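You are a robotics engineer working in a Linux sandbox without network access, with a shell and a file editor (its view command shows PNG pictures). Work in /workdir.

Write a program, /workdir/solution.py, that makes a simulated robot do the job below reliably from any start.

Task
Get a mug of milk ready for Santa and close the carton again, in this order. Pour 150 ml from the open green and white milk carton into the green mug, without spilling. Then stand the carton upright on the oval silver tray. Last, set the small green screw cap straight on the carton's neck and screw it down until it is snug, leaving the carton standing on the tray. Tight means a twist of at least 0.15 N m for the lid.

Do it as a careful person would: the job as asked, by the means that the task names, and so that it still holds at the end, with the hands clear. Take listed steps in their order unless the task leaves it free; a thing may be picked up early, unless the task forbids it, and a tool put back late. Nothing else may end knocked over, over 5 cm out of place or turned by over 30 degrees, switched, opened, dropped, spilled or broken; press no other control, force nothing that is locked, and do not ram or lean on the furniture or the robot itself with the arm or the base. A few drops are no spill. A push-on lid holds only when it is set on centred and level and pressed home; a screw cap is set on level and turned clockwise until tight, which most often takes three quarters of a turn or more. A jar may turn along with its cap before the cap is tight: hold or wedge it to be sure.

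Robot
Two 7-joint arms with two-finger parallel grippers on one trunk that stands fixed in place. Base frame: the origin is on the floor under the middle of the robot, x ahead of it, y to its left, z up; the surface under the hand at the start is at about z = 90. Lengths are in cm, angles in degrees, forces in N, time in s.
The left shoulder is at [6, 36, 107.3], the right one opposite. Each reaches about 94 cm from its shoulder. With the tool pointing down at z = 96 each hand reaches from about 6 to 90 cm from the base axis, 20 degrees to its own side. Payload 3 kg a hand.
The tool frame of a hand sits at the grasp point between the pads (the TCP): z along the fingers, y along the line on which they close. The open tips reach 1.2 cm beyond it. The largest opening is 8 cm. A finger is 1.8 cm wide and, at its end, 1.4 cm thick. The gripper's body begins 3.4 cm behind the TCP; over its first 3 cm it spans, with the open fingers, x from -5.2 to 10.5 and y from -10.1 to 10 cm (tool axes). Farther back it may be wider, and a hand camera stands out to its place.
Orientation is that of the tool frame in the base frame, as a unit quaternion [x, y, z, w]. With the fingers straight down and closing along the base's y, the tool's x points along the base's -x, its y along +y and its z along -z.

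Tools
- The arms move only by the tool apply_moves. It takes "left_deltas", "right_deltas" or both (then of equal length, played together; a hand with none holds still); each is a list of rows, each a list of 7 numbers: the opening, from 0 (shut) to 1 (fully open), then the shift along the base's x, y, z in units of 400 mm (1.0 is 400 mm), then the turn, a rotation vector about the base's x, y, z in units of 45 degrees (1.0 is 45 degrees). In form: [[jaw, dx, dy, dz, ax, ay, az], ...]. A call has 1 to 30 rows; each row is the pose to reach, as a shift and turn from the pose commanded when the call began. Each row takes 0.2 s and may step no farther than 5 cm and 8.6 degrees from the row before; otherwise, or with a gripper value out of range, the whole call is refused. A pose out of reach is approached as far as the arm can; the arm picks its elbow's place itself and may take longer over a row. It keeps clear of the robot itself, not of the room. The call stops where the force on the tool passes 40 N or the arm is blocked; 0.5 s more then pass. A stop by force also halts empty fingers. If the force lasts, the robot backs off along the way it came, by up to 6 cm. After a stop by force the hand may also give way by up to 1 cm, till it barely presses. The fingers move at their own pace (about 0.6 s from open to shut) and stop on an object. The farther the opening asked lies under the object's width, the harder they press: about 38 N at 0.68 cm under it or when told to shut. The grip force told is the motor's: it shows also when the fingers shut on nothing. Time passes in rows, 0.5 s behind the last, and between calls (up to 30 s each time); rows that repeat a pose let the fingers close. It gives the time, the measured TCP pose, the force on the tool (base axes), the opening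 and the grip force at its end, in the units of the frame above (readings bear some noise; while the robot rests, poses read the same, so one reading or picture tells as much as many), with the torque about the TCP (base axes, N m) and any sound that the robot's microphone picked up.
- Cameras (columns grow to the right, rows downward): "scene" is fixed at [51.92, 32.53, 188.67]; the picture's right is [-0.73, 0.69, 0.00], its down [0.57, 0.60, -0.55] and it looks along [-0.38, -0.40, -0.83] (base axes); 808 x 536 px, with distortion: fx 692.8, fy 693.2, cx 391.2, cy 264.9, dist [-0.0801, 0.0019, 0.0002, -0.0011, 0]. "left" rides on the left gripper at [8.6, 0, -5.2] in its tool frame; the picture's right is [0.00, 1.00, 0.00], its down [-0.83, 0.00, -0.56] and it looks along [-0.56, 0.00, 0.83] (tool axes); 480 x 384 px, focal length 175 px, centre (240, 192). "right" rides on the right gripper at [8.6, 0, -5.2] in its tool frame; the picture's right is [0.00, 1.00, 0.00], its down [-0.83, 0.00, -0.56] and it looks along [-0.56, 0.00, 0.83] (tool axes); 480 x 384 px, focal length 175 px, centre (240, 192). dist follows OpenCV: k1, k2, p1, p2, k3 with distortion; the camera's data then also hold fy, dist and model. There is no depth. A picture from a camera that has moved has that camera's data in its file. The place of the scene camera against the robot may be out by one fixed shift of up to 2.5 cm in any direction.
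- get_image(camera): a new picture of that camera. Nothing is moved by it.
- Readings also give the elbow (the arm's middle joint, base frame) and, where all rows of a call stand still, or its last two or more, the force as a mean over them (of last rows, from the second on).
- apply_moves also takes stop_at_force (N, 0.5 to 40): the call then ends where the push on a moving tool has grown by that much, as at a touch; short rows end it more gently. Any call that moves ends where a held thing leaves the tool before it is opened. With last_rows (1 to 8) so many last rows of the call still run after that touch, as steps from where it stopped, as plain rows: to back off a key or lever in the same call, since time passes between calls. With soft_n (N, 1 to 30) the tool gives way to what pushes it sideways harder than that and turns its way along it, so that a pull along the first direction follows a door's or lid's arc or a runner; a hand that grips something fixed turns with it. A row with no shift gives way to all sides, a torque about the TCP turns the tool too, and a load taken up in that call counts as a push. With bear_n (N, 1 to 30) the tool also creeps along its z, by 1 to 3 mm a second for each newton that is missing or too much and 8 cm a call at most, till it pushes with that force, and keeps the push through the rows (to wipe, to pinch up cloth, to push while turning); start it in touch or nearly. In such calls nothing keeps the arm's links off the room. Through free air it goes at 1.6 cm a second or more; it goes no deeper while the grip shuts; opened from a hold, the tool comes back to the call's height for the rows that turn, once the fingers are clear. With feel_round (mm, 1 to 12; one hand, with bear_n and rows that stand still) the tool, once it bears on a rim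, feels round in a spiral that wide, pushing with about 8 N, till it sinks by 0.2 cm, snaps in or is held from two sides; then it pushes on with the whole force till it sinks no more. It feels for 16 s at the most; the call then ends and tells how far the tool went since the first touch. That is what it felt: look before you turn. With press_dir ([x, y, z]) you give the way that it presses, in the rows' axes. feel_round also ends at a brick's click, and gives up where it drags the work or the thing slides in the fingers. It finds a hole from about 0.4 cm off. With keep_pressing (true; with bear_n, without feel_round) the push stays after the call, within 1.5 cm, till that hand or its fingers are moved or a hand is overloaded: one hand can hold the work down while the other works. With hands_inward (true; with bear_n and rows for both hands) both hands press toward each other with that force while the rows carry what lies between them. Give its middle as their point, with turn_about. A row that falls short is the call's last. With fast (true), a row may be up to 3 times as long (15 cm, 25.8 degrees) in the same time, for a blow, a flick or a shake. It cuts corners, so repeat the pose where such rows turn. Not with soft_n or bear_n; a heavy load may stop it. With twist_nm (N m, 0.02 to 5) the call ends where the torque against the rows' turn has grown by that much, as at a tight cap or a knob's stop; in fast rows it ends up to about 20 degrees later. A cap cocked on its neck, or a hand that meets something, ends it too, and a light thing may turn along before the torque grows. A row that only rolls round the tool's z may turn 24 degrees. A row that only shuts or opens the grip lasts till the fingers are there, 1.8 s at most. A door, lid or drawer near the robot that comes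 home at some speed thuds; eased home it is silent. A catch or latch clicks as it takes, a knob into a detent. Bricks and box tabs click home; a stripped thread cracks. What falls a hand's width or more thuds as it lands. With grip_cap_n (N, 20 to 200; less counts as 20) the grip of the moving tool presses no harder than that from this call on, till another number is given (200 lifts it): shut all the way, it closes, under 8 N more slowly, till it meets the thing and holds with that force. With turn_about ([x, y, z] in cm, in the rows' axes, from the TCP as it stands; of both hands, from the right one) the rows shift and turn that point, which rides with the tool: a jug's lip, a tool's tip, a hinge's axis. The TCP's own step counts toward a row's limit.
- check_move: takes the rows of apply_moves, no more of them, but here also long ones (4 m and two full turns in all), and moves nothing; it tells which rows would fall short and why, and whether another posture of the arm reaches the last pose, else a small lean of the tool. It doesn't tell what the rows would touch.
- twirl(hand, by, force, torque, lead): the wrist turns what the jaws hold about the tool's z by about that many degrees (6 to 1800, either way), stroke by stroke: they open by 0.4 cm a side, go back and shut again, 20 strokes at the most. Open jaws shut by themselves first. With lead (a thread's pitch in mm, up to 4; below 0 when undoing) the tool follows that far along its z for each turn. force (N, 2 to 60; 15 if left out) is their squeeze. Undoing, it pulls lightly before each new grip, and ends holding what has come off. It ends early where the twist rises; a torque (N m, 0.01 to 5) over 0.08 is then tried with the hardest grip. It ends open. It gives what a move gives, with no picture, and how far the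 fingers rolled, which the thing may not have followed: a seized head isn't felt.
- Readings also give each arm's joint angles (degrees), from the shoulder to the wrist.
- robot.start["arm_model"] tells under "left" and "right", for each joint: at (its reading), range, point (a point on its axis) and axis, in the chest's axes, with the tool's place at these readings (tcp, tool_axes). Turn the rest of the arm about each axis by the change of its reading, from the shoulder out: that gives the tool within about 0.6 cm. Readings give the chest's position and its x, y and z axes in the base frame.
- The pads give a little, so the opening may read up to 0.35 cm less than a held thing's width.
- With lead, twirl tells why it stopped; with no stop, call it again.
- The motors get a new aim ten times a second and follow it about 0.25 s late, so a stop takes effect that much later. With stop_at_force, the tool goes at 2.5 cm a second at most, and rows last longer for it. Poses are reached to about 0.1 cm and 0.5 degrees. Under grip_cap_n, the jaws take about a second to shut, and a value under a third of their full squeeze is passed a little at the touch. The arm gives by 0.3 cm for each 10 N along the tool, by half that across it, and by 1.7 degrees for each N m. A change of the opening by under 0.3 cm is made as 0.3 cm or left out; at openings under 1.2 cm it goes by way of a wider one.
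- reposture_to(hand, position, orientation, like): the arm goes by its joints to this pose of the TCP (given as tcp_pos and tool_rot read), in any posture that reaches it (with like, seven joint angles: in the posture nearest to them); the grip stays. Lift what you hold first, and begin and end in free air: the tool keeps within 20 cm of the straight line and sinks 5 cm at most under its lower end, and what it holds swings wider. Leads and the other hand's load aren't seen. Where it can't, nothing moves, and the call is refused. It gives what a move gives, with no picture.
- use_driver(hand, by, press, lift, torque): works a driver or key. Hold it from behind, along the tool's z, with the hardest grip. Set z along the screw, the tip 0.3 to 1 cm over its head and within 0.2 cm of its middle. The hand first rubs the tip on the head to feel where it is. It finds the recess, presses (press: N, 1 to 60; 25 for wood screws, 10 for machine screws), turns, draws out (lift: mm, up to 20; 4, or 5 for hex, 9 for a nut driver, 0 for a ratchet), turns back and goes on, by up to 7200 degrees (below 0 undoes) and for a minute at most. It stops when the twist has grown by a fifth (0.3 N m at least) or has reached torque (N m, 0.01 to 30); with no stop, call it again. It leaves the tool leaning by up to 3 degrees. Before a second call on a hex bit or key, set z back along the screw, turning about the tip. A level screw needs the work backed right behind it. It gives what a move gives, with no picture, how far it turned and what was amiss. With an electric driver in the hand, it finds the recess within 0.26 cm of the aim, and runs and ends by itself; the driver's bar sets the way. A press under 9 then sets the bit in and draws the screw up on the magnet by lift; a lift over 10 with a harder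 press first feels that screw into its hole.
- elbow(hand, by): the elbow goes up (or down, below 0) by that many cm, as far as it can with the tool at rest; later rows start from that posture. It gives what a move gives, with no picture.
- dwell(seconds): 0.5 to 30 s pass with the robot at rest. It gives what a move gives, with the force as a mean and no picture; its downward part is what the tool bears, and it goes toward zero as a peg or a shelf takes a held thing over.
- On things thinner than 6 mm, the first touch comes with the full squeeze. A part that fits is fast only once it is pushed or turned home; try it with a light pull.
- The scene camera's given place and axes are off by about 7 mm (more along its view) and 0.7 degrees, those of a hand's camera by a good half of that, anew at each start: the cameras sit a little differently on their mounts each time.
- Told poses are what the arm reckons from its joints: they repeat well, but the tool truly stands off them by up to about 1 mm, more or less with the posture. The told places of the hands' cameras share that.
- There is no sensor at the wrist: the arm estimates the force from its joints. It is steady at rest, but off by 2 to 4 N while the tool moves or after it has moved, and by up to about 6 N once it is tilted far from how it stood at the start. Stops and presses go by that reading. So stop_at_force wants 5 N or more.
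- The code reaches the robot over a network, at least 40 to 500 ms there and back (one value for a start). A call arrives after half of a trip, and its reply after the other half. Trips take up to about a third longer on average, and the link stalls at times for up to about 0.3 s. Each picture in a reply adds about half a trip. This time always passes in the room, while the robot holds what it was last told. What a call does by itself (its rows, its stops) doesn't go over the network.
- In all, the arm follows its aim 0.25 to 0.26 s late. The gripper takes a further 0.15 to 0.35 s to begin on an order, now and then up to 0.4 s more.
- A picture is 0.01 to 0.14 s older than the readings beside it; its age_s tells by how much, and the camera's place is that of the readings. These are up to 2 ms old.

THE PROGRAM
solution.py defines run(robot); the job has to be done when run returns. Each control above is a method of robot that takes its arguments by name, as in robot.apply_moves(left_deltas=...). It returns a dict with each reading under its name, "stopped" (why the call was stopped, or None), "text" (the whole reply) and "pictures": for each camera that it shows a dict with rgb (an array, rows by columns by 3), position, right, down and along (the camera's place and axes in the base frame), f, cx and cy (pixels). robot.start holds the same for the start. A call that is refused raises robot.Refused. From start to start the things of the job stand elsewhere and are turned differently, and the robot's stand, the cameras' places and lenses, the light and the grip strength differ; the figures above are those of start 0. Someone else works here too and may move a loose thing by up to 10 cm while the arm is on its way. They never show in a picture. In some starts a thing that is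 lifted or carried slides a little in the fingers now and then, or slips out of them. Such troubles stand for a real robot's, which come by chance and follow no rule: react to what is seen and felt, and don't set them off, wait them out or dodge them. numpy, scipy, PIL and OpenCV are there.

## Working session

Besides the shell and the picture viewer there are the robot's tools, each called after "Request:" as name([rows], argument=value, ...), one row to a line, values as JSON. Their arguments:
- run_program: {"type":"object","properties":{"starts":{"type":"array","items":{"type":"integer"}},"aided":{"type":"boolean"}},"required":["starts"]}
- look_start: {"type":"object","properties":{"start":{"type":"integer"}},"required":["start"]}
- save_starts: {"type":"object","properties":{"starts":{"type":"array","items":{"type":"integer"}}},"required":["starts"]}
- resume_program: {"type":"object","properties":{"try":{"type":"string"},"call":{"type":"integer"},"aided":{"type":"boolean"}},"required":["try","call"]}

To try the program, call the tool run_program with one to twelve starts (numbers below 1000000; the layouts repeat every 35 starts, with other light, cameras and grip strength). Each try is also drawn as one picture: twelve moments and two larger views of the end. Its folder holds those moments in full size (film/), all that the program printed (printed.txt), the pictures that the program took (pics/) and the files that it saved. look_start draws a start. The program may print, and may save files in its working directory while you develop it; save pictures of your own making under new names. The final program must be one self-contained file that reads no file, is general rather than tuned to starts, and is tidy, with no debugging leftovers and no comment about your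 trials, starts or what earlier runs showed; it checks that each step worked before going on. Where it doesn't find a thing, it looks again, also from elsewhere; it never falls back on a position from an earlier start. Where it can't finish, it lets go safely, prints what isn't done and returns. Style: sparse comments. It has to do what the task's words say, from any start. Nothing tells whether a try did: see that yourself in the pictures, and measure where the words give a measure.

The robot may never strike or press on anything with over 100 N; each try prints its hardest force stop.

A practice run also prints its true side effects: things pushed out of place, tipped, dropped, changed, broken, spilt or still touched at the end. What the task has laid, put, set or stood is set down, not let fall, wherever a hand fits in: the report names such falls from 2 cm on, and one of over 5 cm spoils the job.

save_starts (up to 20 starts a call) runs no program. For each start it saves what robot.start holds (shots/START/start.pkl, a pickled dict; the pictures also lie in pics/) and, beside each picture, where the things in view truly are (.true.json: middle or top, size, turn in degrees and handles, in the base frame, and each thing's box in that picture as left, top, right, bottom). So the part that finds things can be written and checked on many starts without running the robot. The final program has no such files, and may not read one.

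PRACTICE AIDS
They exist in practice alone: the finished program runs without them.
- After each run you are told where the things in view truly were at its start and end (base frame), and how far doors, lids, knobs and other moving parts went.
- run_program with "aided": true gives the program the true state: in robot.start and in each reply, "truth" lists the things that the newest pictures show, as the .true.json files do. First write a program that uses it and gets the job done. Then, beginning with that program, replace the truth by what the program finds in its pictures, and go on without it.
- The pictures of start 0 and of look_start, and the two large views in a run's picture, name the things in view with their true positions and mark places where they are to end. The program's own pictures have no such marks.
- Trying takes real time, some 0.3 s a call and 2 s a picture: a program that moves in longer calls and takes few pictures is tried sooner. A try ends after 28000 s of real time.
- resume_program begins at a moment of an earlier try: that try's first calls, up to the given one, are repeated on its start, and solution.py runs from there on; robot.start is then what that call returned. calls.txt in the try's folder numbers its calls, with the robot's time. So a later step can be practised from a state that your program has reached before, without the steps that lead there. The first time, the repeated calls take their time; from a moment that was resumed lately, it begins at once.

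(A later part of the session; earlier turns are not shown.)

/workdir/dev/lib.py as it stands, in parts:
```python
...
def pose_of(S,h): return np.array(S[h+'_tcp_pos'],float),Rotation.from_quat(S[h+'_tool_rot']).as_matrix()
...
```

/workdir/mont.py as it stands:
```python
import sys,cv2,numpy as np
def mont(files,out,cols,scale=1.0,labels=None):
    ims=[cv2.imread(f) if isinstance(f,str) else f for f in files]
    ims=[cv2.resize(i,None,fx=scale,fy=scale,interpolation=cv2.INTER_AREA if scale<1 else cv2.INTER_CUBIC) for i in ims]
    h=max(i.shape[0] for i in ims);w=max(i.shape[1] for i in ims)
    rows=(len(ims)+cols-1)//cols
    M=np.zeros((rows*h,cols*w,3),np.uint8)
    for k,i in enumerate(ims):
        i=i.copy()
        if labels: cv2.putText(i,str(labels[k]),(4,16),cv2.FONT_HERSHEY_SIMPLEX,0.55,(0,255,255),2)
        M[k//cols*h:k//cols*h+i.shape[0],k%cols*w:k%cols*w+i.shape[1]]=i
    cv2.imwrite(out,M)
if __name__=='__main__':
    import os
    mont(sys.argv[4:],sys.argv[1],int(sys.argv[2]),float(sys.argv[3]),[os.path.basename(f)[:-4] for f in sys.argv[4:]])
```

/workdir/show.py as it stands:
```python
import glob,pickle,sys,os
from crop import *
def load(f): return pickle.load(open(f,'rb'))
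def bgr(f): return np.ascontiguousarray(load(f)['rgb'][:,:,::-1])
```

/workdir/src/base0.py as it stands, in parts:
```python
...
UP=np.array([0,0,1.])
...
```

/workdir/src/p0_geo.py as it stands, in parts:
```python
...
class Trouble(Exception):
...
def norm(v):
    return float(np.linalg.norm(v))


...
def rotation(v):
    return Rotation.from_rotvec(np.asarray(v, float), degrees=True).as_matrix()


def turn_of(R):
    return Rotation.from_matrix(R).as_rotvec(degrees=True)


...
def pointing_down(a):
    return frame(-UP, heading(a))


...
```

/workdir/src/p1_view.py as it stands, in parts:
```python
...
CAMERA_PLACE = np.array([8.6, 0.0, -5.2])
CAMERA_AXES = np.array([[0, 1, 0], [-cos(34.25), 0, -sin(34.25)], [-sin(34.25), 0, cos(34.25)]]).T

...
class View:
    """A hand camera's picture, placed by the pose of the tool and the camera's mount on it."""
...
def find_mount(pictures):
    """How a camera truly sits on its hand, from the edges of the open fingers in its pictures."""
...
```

View /workdir/start0/pics/000_scene.png

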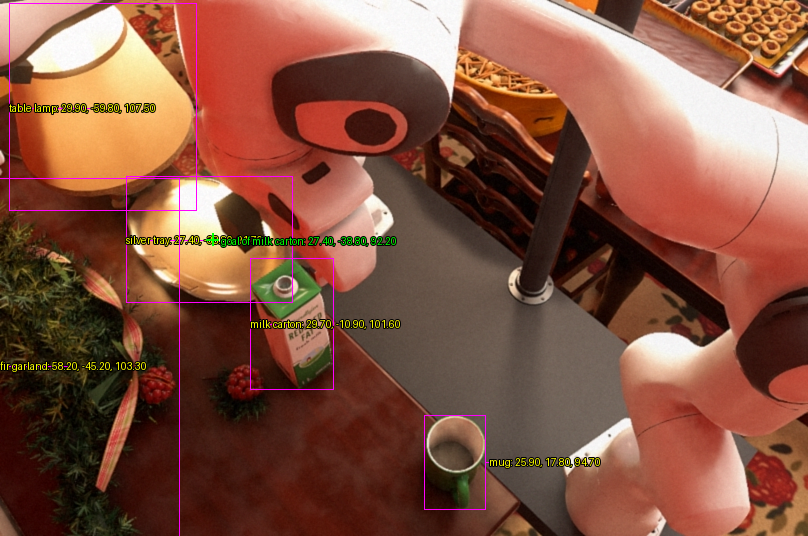

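```bash
cd /workdir; python3 -c "
import pickle,numpy as np
L=pickle.load(open('dev/layouts.pkl','rb'))
for i,l in enumerate(L):
    c=l['milk carton'];m=l['mug'];t=l.get('silver tray');k=l.get('lid')
    mb=np.array(m['centre'][:2])-1.9*np.array([np.cos(np.radians(m['yaw'])),np.sin(np.radians(m['yaw']))])
    S=pickle.load(open(f'shots/{i}/start.pkl','rb'))
    print(i,'carton',c['centre'][:2],c['yaw'],'mug',np.round(mb,1),m['yaw'],'tray',t and t['centre'][:2],'cap',k and k['centre'][:2],'L',np.round(S['left_tcp_pos']),'R',np.round(S['right_tcp_pos']),np.round(S['chest position'],1), [n for n in l if n not in ('milk carton','mug','silver tray','lid','fir garland','table lamp')])
"; cat runs/009_start13/printed.txt | cut -c1-260 | tail -50
```

```text
0 carton [29.7, -10.9] 177.0 mug [24.8 16.2] 55.0 tray [27.4, -38.8] cap None L [ 34.  -1. 137.] R [ 50. -46. 127.] [  0.    0.  107.3] []
1 carton [34.2, -10.2] -178.0 mug [33.2  8.1] -98.0 tray [32.4, -43.8] cap None L [ 48.   2. 129.] R [ 50. -44. 132.] [  0.    0.  107.3] ['berry sprig']
2 carton [29.0, -1.3] -6.0 mug [29.9 14.7] 119.0 tray [27.4, -38.8] cap None L [ 41.   2. 136.] R [ 52. -39. 134.] [ -0.    0.  107.3] []
3 carton [27.2, -7.6] 101.0 mug [25.7 11.9] 39.0 tray [27.4, -38.8] cap None L [ 41.   1. 133.] R [ 43. -54. 135.] [  0.    0.  107.3] ['berry sprig']
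4 carton [27.9, -7.6] -14.0 mug [24.7  9.7] 84.0 tray [27.4, -38.8] cap None L [ 41.   2. 137.] R [ 46. -41. 132.] [  0.   -0.  107.3] []
5 carton [28.8, -7.2] 51.0 mug [32.1 14.6] -103.0 tray [27.4, -38.8] cap None L [ 49.   1. 131.] R [ 50. -49. 135.] [ -0.    0.  107.3] ['berry sprig']
6 carton [35.6, 10.3] 108.0 mug [34.7 21.9] 108.0 tray [27.4, -33.8] cap None L [ 52.  24. 130.] R [ 45. -18. 137.] [ -0.   -0.  107.3] []
7 carton [34.8, -9.2] -175.0 mug [38.8  1.8] 178.0 tray [32.4, -43.8] cap [31.0, -23.0] L [ 48.  -6. 128.] R [ 43. -46. 131.] [ -0.    0.  107.3] ['berry sprig']
8 carton [30.0, -3.0] -90.0 mug [28.9 10.2] 55.0 tray [27.4, -33.8] cap None L [ 48.   8. 135.] R [ 48. -37. 136.] [  0.    0.  107.3] []
9 carton [26.9, -4.1] 5.0 mug [28.2  9.4] 121.0 tray [27.4, -33.8] cap None L [ 49.   1. 128.] R [ 50. -45. 132.] [ -0.    0.  107.3] ['berry sprig']
10 carton [25.3, -4.9] -133.0 mug [29.9 22.6] 46.0 tray [27.4, -33.8] cap None L [ 48.  10. 133.] R [ 42. -34. 128.] [ -0.    0.  107.3] ['berry sprig']
11 carton [27.3, -6.7] -104.0 mug [34.4 17.8] 151.0 tray [27.4, -38.8] cap None L [ 48.   8. 134.] R [ 43. -47. 128.] [ -0.    0.  107.3] ['lamp knob']
12 carton [32.7, -10.0] 8.0 mug [35.7 15.5] -33.0 tray [32.4, -43.8] cap [31.0, -23.0] L [ 48.   2. 130.] R [ 37. -36. 129.] [  0.   -0.  107.3] ['berry sprig']
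13 carton [28.0, -7.3] -128.0 mug [33.9  9.9] 136.0 tray [27.4, -38.8] cap None L [ 56.   2. 127.] R [ 52. -43. 134.] [ -0.   -0.  107.3] ['berry sprig']
14 carton [23.9, -1.7] -93.0 mug [30.9 20.6] -41.0 tray [27.4, -33.8] cap None L [ 48.   9. 130.] R [ 55. -34. 127.] [ -0.    0.  107.3] ['berry sprig']
15 carton [28.2, -8.2] -121.0 mug [34.3  6.3] -135.0 tray [27.4, -38.8] cap None L [ 34.  -1. 137.] R [ 46. -43. 128.] [ -0.   -0.  107.3] []
16 carton [26.6, -1.0] 101.0 mug [34.7 11.9] 160.0 tray [27.4, -38.8] cap None L [ 48.   8. 129.] R [ 42. -39. 132.] [  0.   -0.  107.3] ['berry sprig']
17 carton [34.9, -3.3] 128.0 mug [37.5 17.6] -137.0 tray [32.4, -43.8] cap None L [ 48.   5. 134.] R [ 39. -37. 134.] [ -0.   -0.  107.3] []
18 carton [27.5, -11.3] 85.0 mug [25.1 13.9] 7.0 tray [27.4, -43.8] cap [26.0, -23.0] L [ 41.  -1. 134.] R [ 31. -41. 126.] [  0.    0.  107.3] ['berry sprig']
19 carton [29.7, -13.1] -120.0 mug [36.3  8.7] -54.0 tray [32.4, -43.8] cap [31.0, -23.0] L [ 48.  -5. 127.] R [ 39. -51. 137.] [ -0.    0.  107.3] ['berry sprig']
20 carton [29.2, -15.0] 155.0 mug [28.8 13.9] -176.0 tray [27.4, -43.8] cap None L [ 34.  -3. 135.] R [ 32. -44. 133.] [  0.   -0.  107.3] []
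21 carton [25.8, -7.8] 69.0 mug [25.2 13.7] 1.0 tray [27.4, -38.8] cap None L [ 49.  -2. 129.] R [ 33. -40. 135.] [  0.    0.  107.3] ['berry sprig']
22 carton [29.5, -10.3] -99.0 mug [30.6  2.3] 42.0 tray [27.4, -38.8] cap None L [ 41.  -5. 132.] R [ 38. -45. 131.] [ -0.    0.  107.3] ['berry sprig']
23 carton [25.9, -9.6] 136.0 mug [35.3 18.6] -173.0 tray [27.4, -38.8] cap None L [ 48.   1. 131.] R [ 41. -48. 127.] [  0.   -0.  107.3] ['berry sprig']
24 carton [35.0, 4.9] -102.0 mug [32.5 22.8] 172.0 tray [27.4, -38.8] cap None L [ 46.  14. 134.] R [ 49. -32. 127.] [ -0.    0.  107.3] ['berry sprig']
25 carton [32.5, -13.5] 54.0 mug [34.1  0.6] 17.0 tray [32.4, -43.8] cap None L [ 48.  -7. 129.] R [ 46. -51. 126.] [ -0.    0.  107.3] ['berry sprig']
26 carton [29.9, -16.1] 12.0 mug [36.5 -5.7] 95.0 tray [32.4, -43.8] cap None L [ 41.  -5. 132.] R [ 40. -43. 136.] [ -0.   -0.  107.3] ['berry sprig']
27 carton [32.2, -3.8] -170.0 mug [26.1 15.3] 84.0 tray [27.4, -43.8] cap None L [ 48.   3. 131.] R [ 46. -43. 132.] [  0.    0.  107.3] ['berry sprig']
28 carton [27.7, -4.4] 124.0 mug [33.5 17.4] 138.0 tray [27.4, -33.8] cap None L [ 57.  10. 127.] R [ 46. -40. 133.] [  0.   -0.  107.3] ['berry sprig']
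29 carton [33.4, -7.9] -23.0 mug [37.7  5. ] 178.0 tray [32.4, -43.8] cap None L [ 48.   5. 131.] R [ 48. -43. 135.] [ -0.    0.  107.3] ['berry sprig']
30 carton [31.6, -14.9] -47.0 mug [31.3  3.4] -7.0 tray [32.4, -43.8] cap [31.0, -23.0] L [ 41.  -5. 134.] R [ 31. -45. 129.] [  0.    0.  107.3] ['berry sprig']
31 carton [30.2, -6.4] 0.0 mug [33.2 10.5] -74.0 tray [27.4, -38.8] cap None L [ 41.  -1. 136.] R [ 53. -43. 136.] [ -0.    0.  107.3] []
32 carton [26.8, -5.6] 106.0 mug [26.3  8.5] 76.0 tray [27.4, -43.8] cap None L [ 41.  -1. 132.] R [ 44. -47. 132.] [  0.   -0.  107.3] ['berry sprig']
33 carton [26.5, -9.1] 23.0 mug [24.4  8.1] 23.0 tray [27.4, -38.8] cap None L [ 33.  -4. 136.] R [ 44. -52. 136.] [ -0.    0.  107.3] []
34 carton [30.0, -8.0] -90.0 mug [27.3 11.7] -43.0 tray [27.4, -38.8] cap None L [ 41.   0. 133.] R [ 46. -52. 131.] [  0.   -0.  107.3] ['lamp knob', 'berry sprig']
go left t=2.3 err [-0.01  0.06 -0.04] [-0.1  0.1  0.2] q [ 34.7 -19.7  13.7 112.6   4.7  86.5  99.5] F [0.5, 1.3, -1.2] T [-0.07, -0.15, 0.05] w 8.0 0.0 stop None pics [] 1.7s
go left t=5.7 err [-0.01 -0.    0.13] [-0.3 -0.1  0.2] q [ 38.8 -10.3 -15.2 136.8  79.5  99.7  52.3] F [0.6, -1.8, 1.0] T [0.17, -0.1, 0.17] w 8.0 0.0 stop None pics [] 2.4s
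go right t=7.0 err [ 0.03 -0.07 -0.07] [0.2 0.  0.5] q [ -3.5 -20.4  -6.8  93.6  -2.3 106.7 -31.1] F [-0.1, -0.2, -0.9] T [0.0, 0.04, -0.07] w 8.0 0.1 stop None pics [] 1.5s
go left t=8.6 err [-0.05  0.01 -0.09] [-0.2 -0.1 -0.1] q [ 39.9   3.1 -12.4 140.5  82.2  96.8  35.7] F [-0.1, 0.2, -0.5] T [0.06, -0.05, 0.4] w 8.0 0.0 stop None pics [] 1.1s
go left t=10.8 err [ 0.   -0.04  0.1 ] [ 0.2  0.1 -0.1] q [ 44.3   1.9  -7.3 141.6  89.4  90.8  36.3] F [0.1, -1.8, -1.0] T [0.15, 0.09, 0.11] w 8.0 0.0 stop None pics [] 2.0s
go left t=13.0 err [-0.01 -0.01 -0.01] [-0.  -0.1  0.3] q [ 44.3   1.9  -7.3 141.7  89.5  90.7  36.2] F [0.1, -2.2, -1.5] T [0.07, 0.09, 0.17] w 6.66 36.6 stop None pics [] 2.8s
go left t=14.9 err [-0.02 -0.    0.  ] [ 0.  -0.1 -0.2] q [ 43.9  -5.8  -6.8 141.4  89.   89.9  44. ] F [-1.5, -2.1, -5.8] T [0.05, -0.03, 0.17] w 6.66 37.4 stop None pics [] 2.3s
go left t=17.9 err [ 0.02  0.04 -0.05] [ 0.   0.  -0.1] q [ 63.5  17.    5.2 109.9 133.5  46.4  34.3] F [-0.2, -1.9, -4.4] T [0.19, -0.17, 0.25] w 6.66 36.9 stop None pics [] 4.6s
go left t=19.3 err [ 0.05 -0.    0.01] [-0.1 -0.1 -0.2] q [ 63.   19.5   5.4 110.5 134.9  48.7  31.4] F [0.9, -2.0, -2.8] T [0.23, -0.23, 0.27] w 6.65 37.5 stop None pics [] 2.4s
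go left t=21.6 err [ 0.06 -0.04  2.53] [0.1 0.1 0.1] q [ 62.8  20.4   5.6 110.7 135.4  49.4  30.3] F [0.4, -3.9, -3.9] T [-0.02, -0.33, 0.42] w 6.65 37.2 stop stopped in row 8 (left hand): the force on the tool changed by as much as was asked; the commanded po
[{'name': 'milk carton', 'centre': [26.7, -34.9, 103.6], 'size': [6.9, 6.9, 23.3], 'yaw': -100.0, 'tilt': 0, 'foot_top_z': [91.9, 115.3]}] [{'name': 'silver tray', 'centre': [27.4, -38.8, 91.7], 'size': [32.5, 21.2, 3.5], 'yaw': -80.0, 'tilt': 0, 'foot_top_z':
go left t=24.1 err [-0.01 -0.01  0.  ] [-0.  -0.1 -0. ] q [ 62.8  20.4   5.6 110.6 135.4  49.4  30.3] F [-0.6, -2.8, 0.4] T [-0.04, -0.19, 0.31] w 7.94 0.1 stop None pics [] 2.3s
[{'name': 'milk carton', 'centre': [26.7, -34.9, 103.6], 'size': [6.9, 6.9, 23.3], 'yaw': -100.0, 'tilt': 0, 'foot_top_z': [91.9, 115.2]}]
go left t=26.2 err [ 0.   -0.   -0.02] [ 0.   0.1 -0.1] q [ 58.8  11.7   4.7 123.6 133.1  55.2  30.1] F [-1.3, -0.1, -0.9] T [-0.07, -0.33, 0.38] w 7.94 0.1 stop None pics [] 1.4s
[{'name': 'milk carton', 'centre': [26.7, -34.9, 103.6], 'size': [6.9, 6.9, 23.3], 'yaw': -100.0, 'tilt': 0, 'foot_top_z': [91.9, 115.2]}]
go left t=29.3 err [-0.09  0.02 -0.06] [0.3 0.2 0.1] q [ 33.9  -9.  -16.1 138.3  86.7  89.7  50.7] F [-0.9, -2.2, 1.0] T [0.15, -0.24, 0.21] w 7.94 0.0 stop None pics [] 2.1s
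go right t=32.1 err [0.01 0.04 0.02] [-0.4 -0.2 -0.1] q [  9.8 -43.1  15.2 124.7   9.9  97.3 -17.7] F [-1.0, -0.9, -0.3] T [0.14, -0.11, 0.11] w 8.0 0.0 stop None pics [] 2.5s
[{'name': 'lid', 'centre': [26.0, -18.0, 90.5], 'size': [2.7, 2.7, 1.1], 'yaw': -90.0, 'tilt': 0, 'foot_top_z': [90.0, 91.1]}]
go right t=34.9 err [-0.01  0.01 -0.01] [-0.1  0.4  0.4] q [ 27.5 -53.8   9.  143.4   7.3  90.5 -57.6] F [-0.2, -0.1, -0.7] T [0.05, -0.09, -0.01] w 4.8 0.1 stop None pics [] 1.9s
go right t=37.7 err [-0.01 -0.03  0.01] [-0.2 -0.  -0.2] q [ 13.  -51.   36.3 173.5  33.5  56.7 -72.6] F [-0.4, 0.1, 0.1] T [0.03, 0.13, -0.06] w 4.8 0.1 stop None pics [] 2.0s
go right t=40.0 err [-0.02 -0.05 -0.03] [ 0.3 -0.2  0.2] q [ -3.2 -55.2  61.2 173.8  57.8  58.7 -87.1] F [-0.5, -0.2, 0.3] T [0.05, 0.04, 0.04] w 4.8 0.0 stop None pics [] 1.6s
go right t=43.5 err [-0.01  0.02  0.01] [0. 0. 0.] q [ -3.1 -55.2  61.1 173.8  57.7  58.7 -87.1] F [-0.5, -0.1, 0.1] T [0.04, 0.08, 0.04] w 2.63 17.9 stop None pics [] 2.6s
go right t=45.7 err [ 0.   -0.03  0.02] [-0.   0.  -0.2] q [ -2.  -62.5  52.7 171.6  49.8  68.1 -85. ] F [-1.4, 0.3, -2.3] T [-0.06, -0.08, 0.02] w 2.63 18.0 stop None pics [] 2.2s
[{'name': 'lid', 'centre': [26.0, -18.0, 95.1], 'size': [2.7, 2.7, 1.1], 'yaw': -90.0, 'tilt': 0, 'foot_top_z': [94.6, 95.7]}]
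go right t=48.4 err [0.02 0.01 0.03] [0. 0. 0.] q [-10.1 -64.   28.  139.6  25.6 100.7 -82.2] F [-0.6, 0.1, -2.5] T [-0.02, 0.12, 0.05] w 2.63 17.6 stop None pics [] 2.8s
go right t=50.2 err [-0.02  0.06 -0.04] [0.2 0.2 0.2] q [-14.2 -65.2   8.5 146.    8.   99.3 -99.7] F [-0.4, 1.0, -0.9] T [0.04, 0.15, 0.13] w 2.63 18.4 stop None pics [] 2.0s
go left t=53.4 err [-0.03 -0.01 -0.09] [-0.2 -0.3  0.1] q [ 53.9   8.7   8.8 125.8 132.2  54.7  30.6] F [0.9, -1.2, -2.5] T [-0.12, 0.03, 0.18] w 7.94 0.1 stop None pics [] 3.0s
go left t=54.5 err [0.06 0.01 0.03] [0. 0. 0.] q [ 59.   14.    4.7 122.8 134.4  56.1  28. ] F [0.1, -1.7, 1.8] T [0.32, -0.17, 0.21] w 7.94 0.0 stop None pics [] 1.7s
go left t=56.6 err [-0.03 -0.04  0.05] [ 0.1  0.1 -0.1] q [ 61.6  21.9   6.9 110.8 136.4  50.2  28. ] F [-0.9, -2.0, 0.1] T [-0.07, -0.08, 0.21] w 7.94 0.0 stop None pics [] 2.4s
go left t=58.8 err [ 0.02  0.   -0.02] [ 0.1 -0.1  0.2] q [ 61.5  21.9   6.9 110.8 136.5  50.2  27.9] F [-2.3, -1.7, -0.7] T [-0.16, -0.23, 0.46] w 6.67 37.2 stop None pics [] 3.0s
[{'name': 'milk carton', 'centre': [26.7, -34.9, 103.6], 'size': [6.9, 6.9, 23.3], 'yaw': -100.0, 'tilt': 0, 'foot_top_z': [91.9, 115.3]}]
go right t=60.7 err [ 0.04  0.02 -0.01] [0. 0. 0.] q [-13.2 -67.6   8.9 152.6   8.4  95.1 -99.3] F [-0.9, -0.2, 0.5] T [0.02, 0.0, 0.08] w 2.63 18.7 stop None pics [] 2.9s
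go right t=64.9 err [0.03 0.01 1.04] [0. 0. 0.] q [-13.5 -68.4   9.4 154.6   8.8  93.9 -99.7] F [-0.5, 0.0, -0.1] T [0.18, 0.08, 0.14] w 2.63 18.0 stop stopped in row 11 (right hand): the force on the tool changed by as much as was asked; the commanded pose no
   >> stopped in row 11 (right hand): the force on the tool changed by as much as was asked; the commanded pose now lies on the row's line, as far along as the tool got ["right joints allow a turn about the tool's z of: [90.0, -190.0]", "stopped in row 11 (rig
[{'name': 'lid', 'centre': [26.7, -34.9, 115.3], 'size': [2.7, 2.7, 1.1], 'yaw': -90.0, 'tilt': 0, 'foot_top_z': [114.8, 115.9]}] [ 26.73 -34.89 116.24] 115.2
```

```bash
cd /workdir; cat crop.py; cat > dev/t.py <<'E'
from lib import *
fs=['runs/004_start10/im_001_left.pkl','runs/004_start10/im_002_left.pkl','runs/004_start10/im_003_left.pkl','runs/009_start13/im_001_left.pkl','runs/009_start13/im_002_left.pkl','runs/009_start13/im_016_left.pkl']
ims=[cv2.resize(load(f)['rgb'][:,:,::-1],None,fx=1.3,fy=1.3,interpolation=cv2.INTER_CUBIC) for f in fs]
cv2.imwrite('v/a.png',np.vstack([np.hstack(ims[:3]),np.hstack(ims[3:])]))
E
PYTHONPATH=dev python3 dev/t.py
```

```text
import cv2,numpy as np
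from mont import mont
def crop(f,cx,cy,r,size=600):
    im=cv2.imread(f) if isinstance(f,str) else f
    k=size/(2*r)
    M=np.array([[k,0,size/2-k*cx],[0,k,size/2-k*cy]])
    return cv2.warpAffine(im,M,(size,size),flags=cv2.INTER_CUBIC)Traceback (most recent call last):
  File "/workdir/dev/t.py", line 1, in <module>
    from lib import *
  File "/workdir/dev/lib.py", line 3, in <module>
    exec(compile(src,'sol','exec'))
    ~~~~^^^^^^^^^^^^^^^^^^^^^^^^^^^
  File "sol", line 6, in <module>
    def pose_of(S,h): return np.array(S[h+'_tcp_pos'],float),Rotation.from_quat(S[h+'_tool_rot']).as_matrix()
    ^^^^^^^^^^
ModuleNotFoundError: No module named 'cv2'
```

View /workdir/v/a.png

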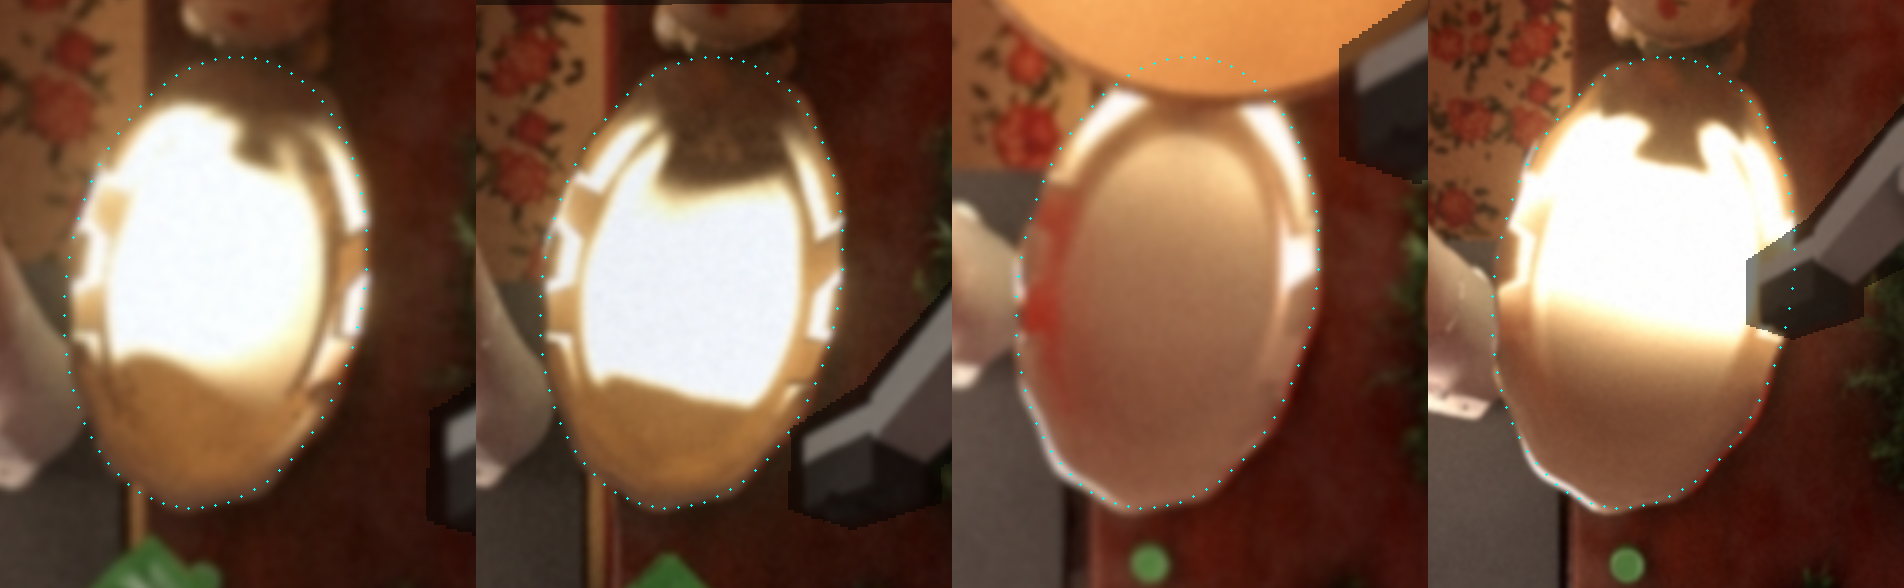

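```bash
cd /workdir; python3 dev/t.py; echo $PYTHONPATH
```

```text
(no output)
```

View /workdir/v/a.png

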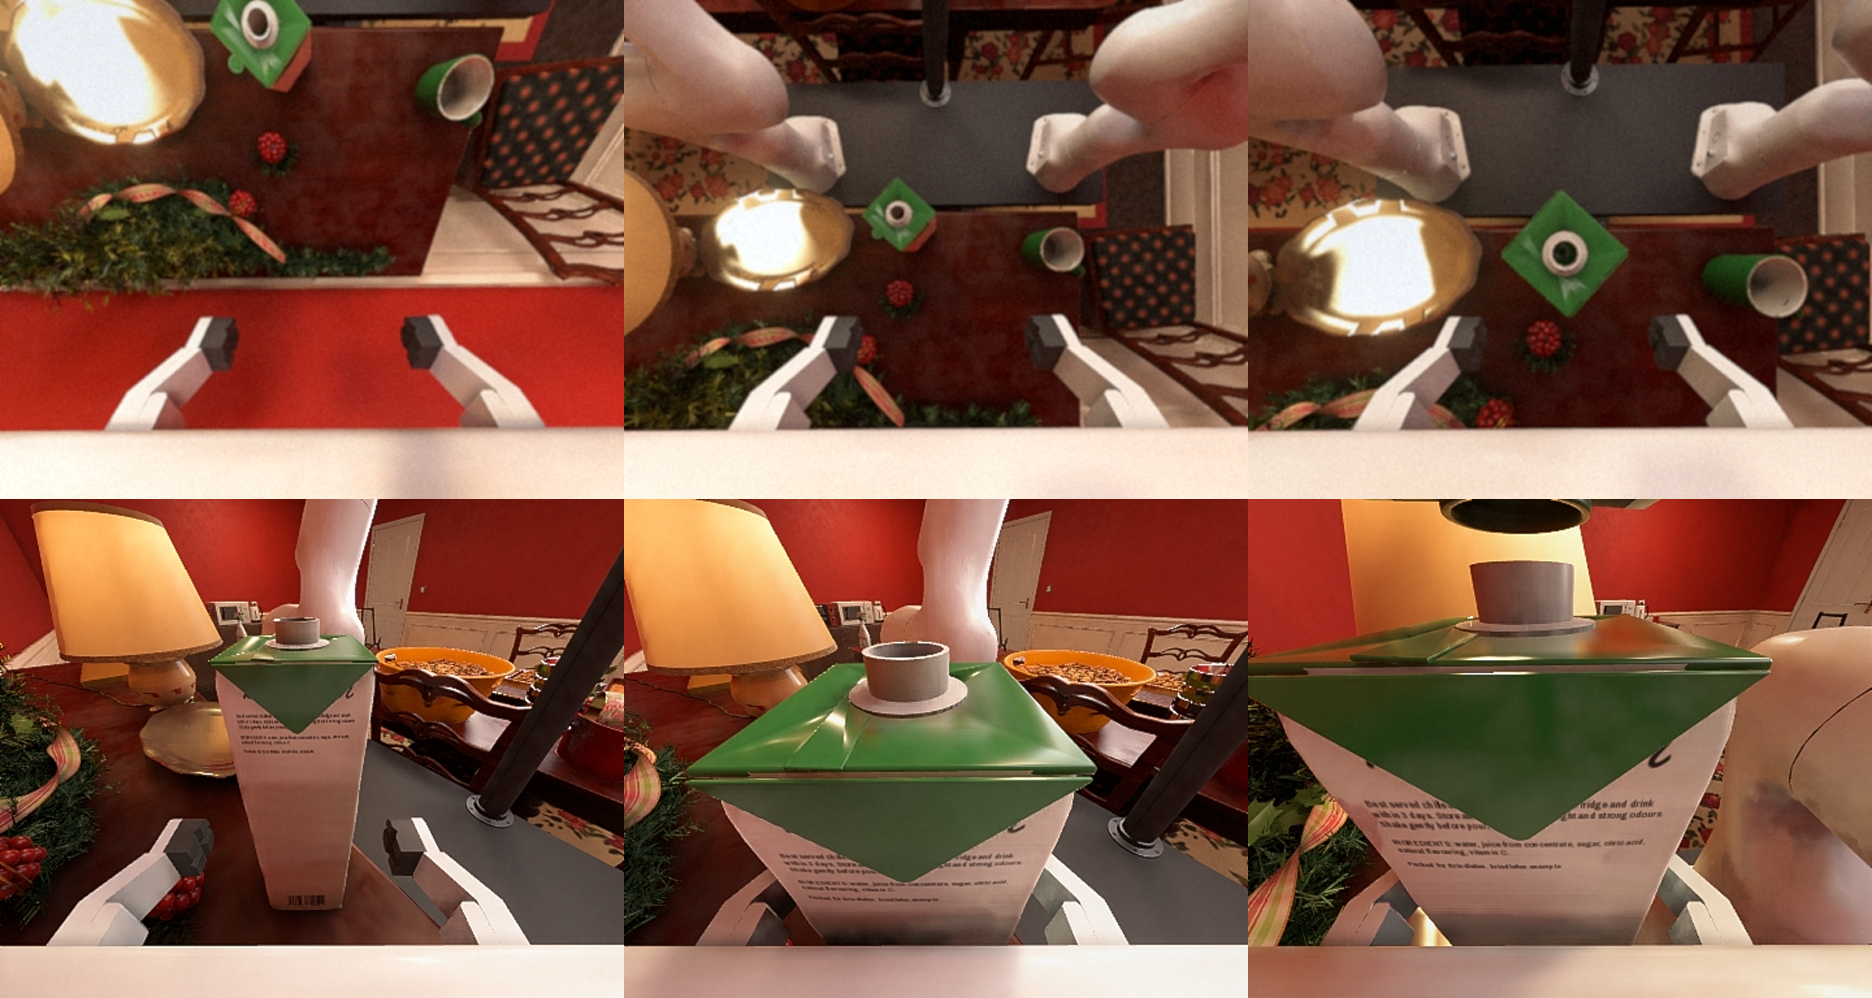

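```bash
cd /workdir; cat src/e9.py; cat runs/013_start18/printed.txt | cut -c1-200 | head -50; grep -n "mean" -m3 runs/008_start13/printed.txt; grep -v "^go" runs/007_start13/printed.txt | cut -c1-150; grep -v "^go" runs/008_start13/printed.txt | cut -c1-150; python3 -c "
import pickle
D=pickle.load(open('shots/0/start.pkl','rb'));print(D['arm_model']['left']['range'],D['arm_model']['right']['range']);print(D['pictures']['left'].keys()); print(pickle.load(open('runs/009_start13/im_005_left.pkl','rb'))['state']['left_tool_rot'])"
```

```text
def chk(b,h,poses):
    p0,R0=b.pose(h); rows=[[1.,*((p-p0)/40),*(rvec(R@R0.T)/45)] for p,R in poses]
    r=b.r.check_move(**{h+'_deltas':[[float(x) for x in r] for r in rows]})
    print('   CHK',{k:v for k,v in r.items() if k not in('truth','pictures','text')},repr(r['text']))
def run(robot):
    np.set_printoptions(precision=2,suppress=True,linewidth=200)
    b=Bot(robot)
    b.go('left',[45,10,135],down(180))
    for c,h in (((26.8,-5.6),-74),((26.8,-5.6),-164),((24,-1),-65),((24,-1),-155),((35.6,10.3),-72),((35.6,10.3),-162),((28,10),-70),((28,10),-160)):
        c=np.array([*c,0]); d=heading(h); print(c,h)
        chk(b,'left',[(c-10*d+127*UP,down(h)),(c-10*d+120*UP,frame(d,UP)),(c-7*d+105.5*UP,frame(d,UP)),(c+105.5*UP,frame(d,UP)),(c+118*UP,frame(d,UP))])
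    b.go('left',[45,25,135],down(180))
    b.go('right',[32,-18,135],down(230))
    for k in ((26,-23),(23,-23),(22,-28)):
        k=np.array([*k,0])
        for lean in (0,15):
            R=rotv([-lean,0,0])@down(270); print(k,lean,R[:,2])
            chk(b,'right',[(k+120*UP,R),(k+96*UP,R),(k+91.5*UP,R)])
go left t=1.5 err [-0.02  0.09  0.02] [-0.1  0.  -0.1] q [ 34.1 -11.   -0.4  89.4   0.  101.6  33.6] F [0.9, 0.7, 1.3] T [-0.06, -0.11, -0.14] w 8.0 0.0 stop None pics [] 1.3s
[26.8 -5.6  0. ] -74
   CHK {'stopped': None, 'every row is in reach': ''} 'every row is in reach'
[26.8 -5.6  0. ] -164
   CHK {'stopped': None, 'every row is in reach': ''} 'every row is in reach'
[24 -1  0] -65
   CHK {'stopped': None, 'left hand would fall short': 'row 2, 3, 4, 5 (row 2: joint 2, 7 at its end (1 is at the shoulder); short by 3.0 cm and 45.0 degrees; another posture of the arm reaches the la
[24 -1  0] -155
   CHK {'stopped': None, 'every row is in reach': ''} 'every row is in reach'
[35.6 10.3  0. ] -72
   CHK {'stopped': None, 'left hand would fall short': 'row 2, 3, 4, 5 (row 2: joint 4 at its end (1 is at the shoulder); short by 0.5 cm and 6.0 degrees; another posture of the arm reaches the last p
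[35.6 10.3  0. ] -162
   CHK {'stopped': None, 'every row is in reach': ''} 'every row is in reach'
[28 10  0] -70
   CHK {'stopped': None, 'left hand would fall short': 'row 2, 3, 4, 5 (row 2: joint 2, 4 at its end (1 is at the shoulder); short by 1.7 cm and 23.0 degrees; another posture of the arm reaches the la
[28 10  0] -160
   CHK {'stopped': None, 'every row is in reach': ''} 'every row is in reach'
go left t=6.0 err [-0.01 -0.12 -0.02] [-0.1 -0.1 -0.1] q [ 27.9 -22.4  -8.7 100.1  -3.3 101.9  19.2] F [0.2, -0.8, 0.5] T [0.13, -0.01, -0.15] w 8.0 0.0 stop None pics [] 1.3s
go right t=8.4 err [-0.02  0.02 -0.01] [-0.2  0.1  0.1] q [ 20.6 -36.8   8.1 110.9   4.9 105.7 -21.6] F [-0.3, 0.8, -1.1] T [-0.13, 0.0, 0.07] w 8.0 0.0 stop None pics [] 2.3s
[ 26 -23   0] 0 [ 0.  0. -1.]
   CHK {'stopped': None, 'right hand would fall short': 'row 3 (row 3: joint 2, 4 at its end (1 is at the shoulder); short by 3.4 cm and 0.0 degrees; no clear posture reaches the last pose from here; 
[ 26 -23   0] 15 [ 0.   -0.26 -0.97]
   CHK {'stopped': None, 'every row is in reach': ''} 'every row is in reach'
[ 23 -23   0] 0 [ 0.  0. -1.]
   CHK {'stopped': None, 'right hand would fall short': 'row 2, 3 (row 2: joint 2, 4 at its end (1 is at the shoulder); short by 3.4 cm and 0.0 degrees; no clear posture reaches the last pose from her
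[ 23 -23   0] 15 [ 0.   -0.26 -0.97]
   CHK {'stopped': None, 'every row is in reach': ''} 'every row is in reach'
[ 22 -28   0] 0 [ 0.  0. -1.]
   CHK {'stopped': None, 'right hand would fall short': 'row 2, 3 (row 2: joint 2, 4 at its end (1 is at the shoulder); short by 7.3 cm and 0.0 degrees; no clear posture reaches the last pose from her
[ 22 -28   0] 15 [ 0.   -0.26 -0.97]
   CHK {'stopped': None, 'right hand would fall short': "row 2, 3 (row 2: the arm would meet the robot's body; short by 4.3 cm and 0.0 degrees; no clear posture reaches the last pose from here; it doe
65 [-1.75, -0.84, -4.2] [0.24, 0.17, 0.62] ['head pan, tilt: [-16.3, 59.6]']
72 [-0.01, -2.44, -3.39] [0.28, 0.17, 0.38] ['head pan, tilt: [-16.3, 59.6]']
78 [0.28, -1.82, -3.87] [0.3, 0.0, 0.3] ['head pan, tilt: [-16.3, 59.6]']
80 [-3.05, -1.11, -3.54] [0.29, 0.07, 0.56] ['head pan, tilt: [-16.3, 59.6]']
82 [-1.45, -2.22, -5.73] [0.1, 0.11, 0.36] ['head pan, tilt: [-16.3, 59.6]']
83 [-1.09, -2.69, -5.38] [0.17, 0.1, 0.31] ['head pan, tilt: [-16.3, 59.6]']
84 [-1.76, -2.85, -4.99] [0.06, 0.07, 0.29] ['head pan, tilt: [-16.3, 59.6]']
85 [-2.27, -2.01, -4.9] [0.11, 0.13, 0.42] ['head pan, tilt: [-16.3, 59.6]']
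86 [-0.77, -0.13, -6.48] [-0.01, 0.11, 0.36] ['head pan, tilt: [-16.3, 59.6]']
87 [-0.32, -1.83, -5.79] [0.07, 0.09, 0.16] ['head pan, tilt: [-16.3, 59.6]']
88 [-1.91, -2.89, -7.6] [-0.11, -0.04, 0.38] ['head pan, tilt: [-16.3, 59.6]']
89 [0.42, 0.66, -4.52] [0.27, 0.01, 0.19] ['head pan, tilt: [-16.3, 59.6]']
90 [-1.23, -1.37, -3.69] [0.18, -0.11, 0.47] ['head pan, tilt: [-16.3, 59.6]']
91 [-1.55, 0.38, -4.52] [0.15, -0.08, 0.31] ['head pan, tilt: [-16.3, 59.6]']
92 [-1.06, -1.5, -5.72] [-0.06, -0.06, 0.28] ['head pan, tilt: [-16.3, 59.6]']
93 [-1.1, -1.11, -4.01] [0.1, -0.17, 0.31] ['head pan, tilt: [-16.3, 59.6]']
94 [-0.51, -2.17, -5.13] [-0.09, -0.15, 0.16] ['head pan, tilt: [-16.3, 59.6]']
95 [0.01, 0.0, -3.44] [0.06, -0.04, 0.21] ['head pan, tilt: [-16.3, 59.6]']
[[-164.0, 164.0], [-99.0, 99.0], [-164.0, 164.0], [6.0, 174.0], [-164.0, 164.0], [-33.0, 179.0], [-209.0, 119.0]] [[-164.0, 164.0], [-99.0, 99.0], [-164.0, 164.0], [6.0, 174.0], [-164.0, 164.0], [-33.0, 179.0], [-209.0, 119.0]]
dict_keys(['position', 'right', 'down', 'along', 'f', 'cx', 'cy', 'age_s', 'rgb'])
[0.453, -0.543, 0.453, 0.543]
```

```bash
cd /workdir; cat > src/p3_hand.py <<'E'


# ---------------------------------------------------------------- the hands

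def looking_down(eye):
    axes = pointing_down(180) @ rotation([0, CAMERA_DIP, 0])
    return np.asarray(eye, float) - axes @ CAMERA_PLACE, axes


def row_count(shift, turn, step, swing):
    return max(1, int(np.ceil(max(norm(shift) / step, norm(turn) / swing))))


def eased(count):
    """Shares of the way for a move that begins and ends gently, no step being over 1 / count."""
    if count < 2:
        return np.ones(1)
    speed = np.minimum(np.minimum(np.arange(1, count + 3), np.arange(count + 2, 0, -1)), 3)
    return np.cumsum(speed) / speed.sum()


class Hand:
    def __init__(self, robot, readings, name):
        self.robot, self.readings, self.name = robot, readings, name
        self.jaw = 1.0
        self.open_pictures = [robot.start["pictures"][name]]
        self.mount = find_mount(self.open_pictures)[0]

    @property
    def place(self):
        return np.array(self.readings[self.name + "_tcp_pos"], float)

    @property
    def axes(self):
        return Rotation.from_quat(self.readings[self.name + "_tool_rot"]).as_matrix()

    @property
    def opening(self):
        return self.readings[self.name + "_gripper_width"]

    def note(self, reply):
        self.readings.update(reply)
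        return reply["stopped"]

    def look(self):
        picture = self.robot.get_image(camera=self.name)["pictures"][self.name]
        if self.opening > 7.97 and len(self.open_pictures) < 3:
            self.open_pictures.append(picture)
            self.mount = find_mount(self.open_pictures)[0]
        return View(picture, self.place, self.axes, self.mount, self.opening)

    def rows(self, poses):
        place, axes = self.place, self.axes
        return {self.name + "_deltas": [
            [self.jaw, *((p - place) / 40).tolist(), *(turn_of(R @ axes.T) / 45).tolist()] for p, R in poses]}

    def reaches(self, poses):
        return "every row is in reach" in self.robot.check_move(**self.rows(poses))["text"]

    def play(self, poses, **options):
        """Go through the poses, one to a row. Returns why the hand was stopped, if it was."""
        for first in range(0, len(poses), 20):
            stopped = self.note(self.robot.apply_moves(**self.rows(poses[first:first + 20]), **options))
            if stopped:
                return stopped
        return None

    def line_to(self, place, axes, step, swing, ease):
        start, turned = self.place, self.axes
        shift = np.zeros(3) if place is None else place - start
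        turn = np.zeros(3) if axes is None else turn_of(axes @ turned.T)
        count = row_count(shift, turn, step, swing)
        shares = eased(count) if ease else np.arange(1, count + 1) / count
        return [(start + s * shift, rotation(s * turn) @ turned) for s in shares]

    def move(self, place=None, axes=None, step=3.5, swing=6.5):
        self.follow(self.line_to(place, axes, step, swing, True))

    def follow(self, poses):
        stopped = self.play(poses)
        place, axes = poses[-1]
        if stopped or norm(self.place - place) > 1.0 or norm(turn_of(self.axes @ axes.T)) > 4:
            raise Trouble(f"the {self.name} hand did not get where it should: {stopped or 'out of reach'}")

    def rise_to(self, z, **pace):
        if self.place[2] < z - 0.3:
            self.move(self.place * FLAT + z * UP, **pace)

    def touch_down(self, depth, step, force):
        """Go down until something is touched, and tell whether it was."""
        return bool(self.play(self.line_to(self.place - depth * UP, None, step, 5, False), stop_at_force=force))

    def grip(self, opening, **options):
        self.jaw = float(opening) / 8
        self.play([(self.place, self.axes)] * 4, **options)
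E
python3 - <<'E'
s=open('/workdir/src/p1_view.py').read()
s=s.replace('''CAMERA_AXES = np.array([[0, 1, 0], [-cos(34.25), 0, -sin(34.25)], [-sin(34.25), 0, cos(34.25)]]).T''','''CAMERA_DIP = 34.25
CAMERA_AXES = rotation([0, -CAMERA_DIP, 0]) @ rotation([0, 0, 90])''')
open('/workdir/src/p1_view.py','w').write(s)
E
cat > dev/t.py <<'E'
from lib import *
print(CAMERA_AXES, np.array([[0, 1, 0], [-cos(34.25), 0, -sin(34.25)], [-sin(34.25), 0, cos(34.25)]]).T)
for n in (1,2,3,4,5,10): print(n,np.diff(np.r_[0,eased(n)])*n)
print(looking_down([31,2,145]))
# hand lower end vs mug handle
E
python3 dev/t.py; grep -n "Hand\|hand" -il *.py | head
```

```text
[[ 0.    -0.827 -0.563]
 [ 1.     0.     0.   ]
 [ 0.    -0.563  0.827]] [[ 0.    -0.827 -0.563]
 [ 1.     0.     0.   ]
 [ 0.    -0.563  0.827]]
1 [1.]
2 [0.333 0.667 0.667 0.333]
3 [0.333 0.667 1.    0.667 0.333]
4 [0.333 0.667 1.    1.    0.667 0.333]
5 [0.333 0.667 1.    1.    1.    0.667 0.333]
10 [0.333 0.667 1.    1.    1.    1.    1.    1.    1.    1.    0.667 0.333]
(array([ 35.182,   2.   , 135.862]), array([[-0.827,  0.   , -0.563],
       [ 0.   ,  1.   ,  0.   ],
       [ 0.563,  0.   , -0.827]]))
```

```bash
cd /workdir; sed -i 's/range(0, len(poses), 20)/range(0, len(poses), 30)/; s/poses\[first:first + 20\]/poses[first:first + 30]/' src/p3_hand.py; cat > dev/t.py <<'E'
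from lib import *
for f in sorted(glob.glob('runs/009_start13/im_*left*.pkl')+glob.glob('runs/008_start13/im_*left*.pkl')):
    P=load(f); p,R=pose_of(P['state'],'left'); C=np.array([P['right'],P['down'],P['along']]).T
    print(f[5:],R.T@(np.array(P['position'])-p),turn_of(R.T@C@CAMERA_AXES.T),P['age_s'])
print(P['position'],P['right'])
E
python3 dev/t.py
```

```text
008_start13/im_003_left89.pkl [ 8.69   0.031 -5.241] [-0.028 -0.038 -0.07 ] 0.071
008_start13/im_005_left90.pkl [ 8.698  0.031 -5.232] [0.073 0.152 0.017] 0.088
008_start13/im_007_left91.pkl [ 8.701  0.049 -5.242] [0.055 0.076 0.025] 0.096
008_start13/im_009_left92.pkl [ 8.699  0.015 -5.251] [0.034 0.059 0.004] 0.083
008_start13/im_011_left93.pkl [ 8.699  0.036 -5.198] [ 0.006 -0.019  0.077] 0.093
008_start13/im_013_left94.pkl [ 8.671  0.001 -5.238] [ 0.005  0.071 -0.029] 0.068
008_start13/im_015_left95.pkl [ 8.727  0.016 -5.208] [-0.029 -0.03   0.018] 0.072
009_start13/im_001_left.pkl [ 8.633  0.04  -5.192] [-0.117 -0.027 -0.058] 0.087
009_start13/im_002_left.pkl [ 8.6    0.063 -5.259] [-0.19   0.037  0.092] 0.097
009_start13/im_003_left.pkl [ 8.61   0.058 -5.233] [-0.049  0.019  0.107] 0.093
009_start13/im_004_left.pkl [ 8.609  0.041 -5.234] [-0.041  0.012 -0.028] 0.089
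009_start13/im_005_left.pkl [ 8.61   0.091 -5.239] [0.083 0.026 0.088] 0.097
009_start13/im_013_left.pkl [ 8.604  0.024 -5.245] [-0.007 -0.015  0.049] 0.079
009_start13/im_014_left.pkl [ 8.613  0.052 -5.246] [-0.101  0.017  0.123] 0.095
009_start13/im_016_left.pkl [ 8.609  0.069 -5.263] [-0.041  0.071  0.18 ] 0.094
009_start13/im_019_left.pkl [ 8.609  0.069 -5.263] [-0.042  0.059  0.18 ] 0.079
[ 27.58 -29.15 114.54] [-0.985  0.172 -0.007]
```

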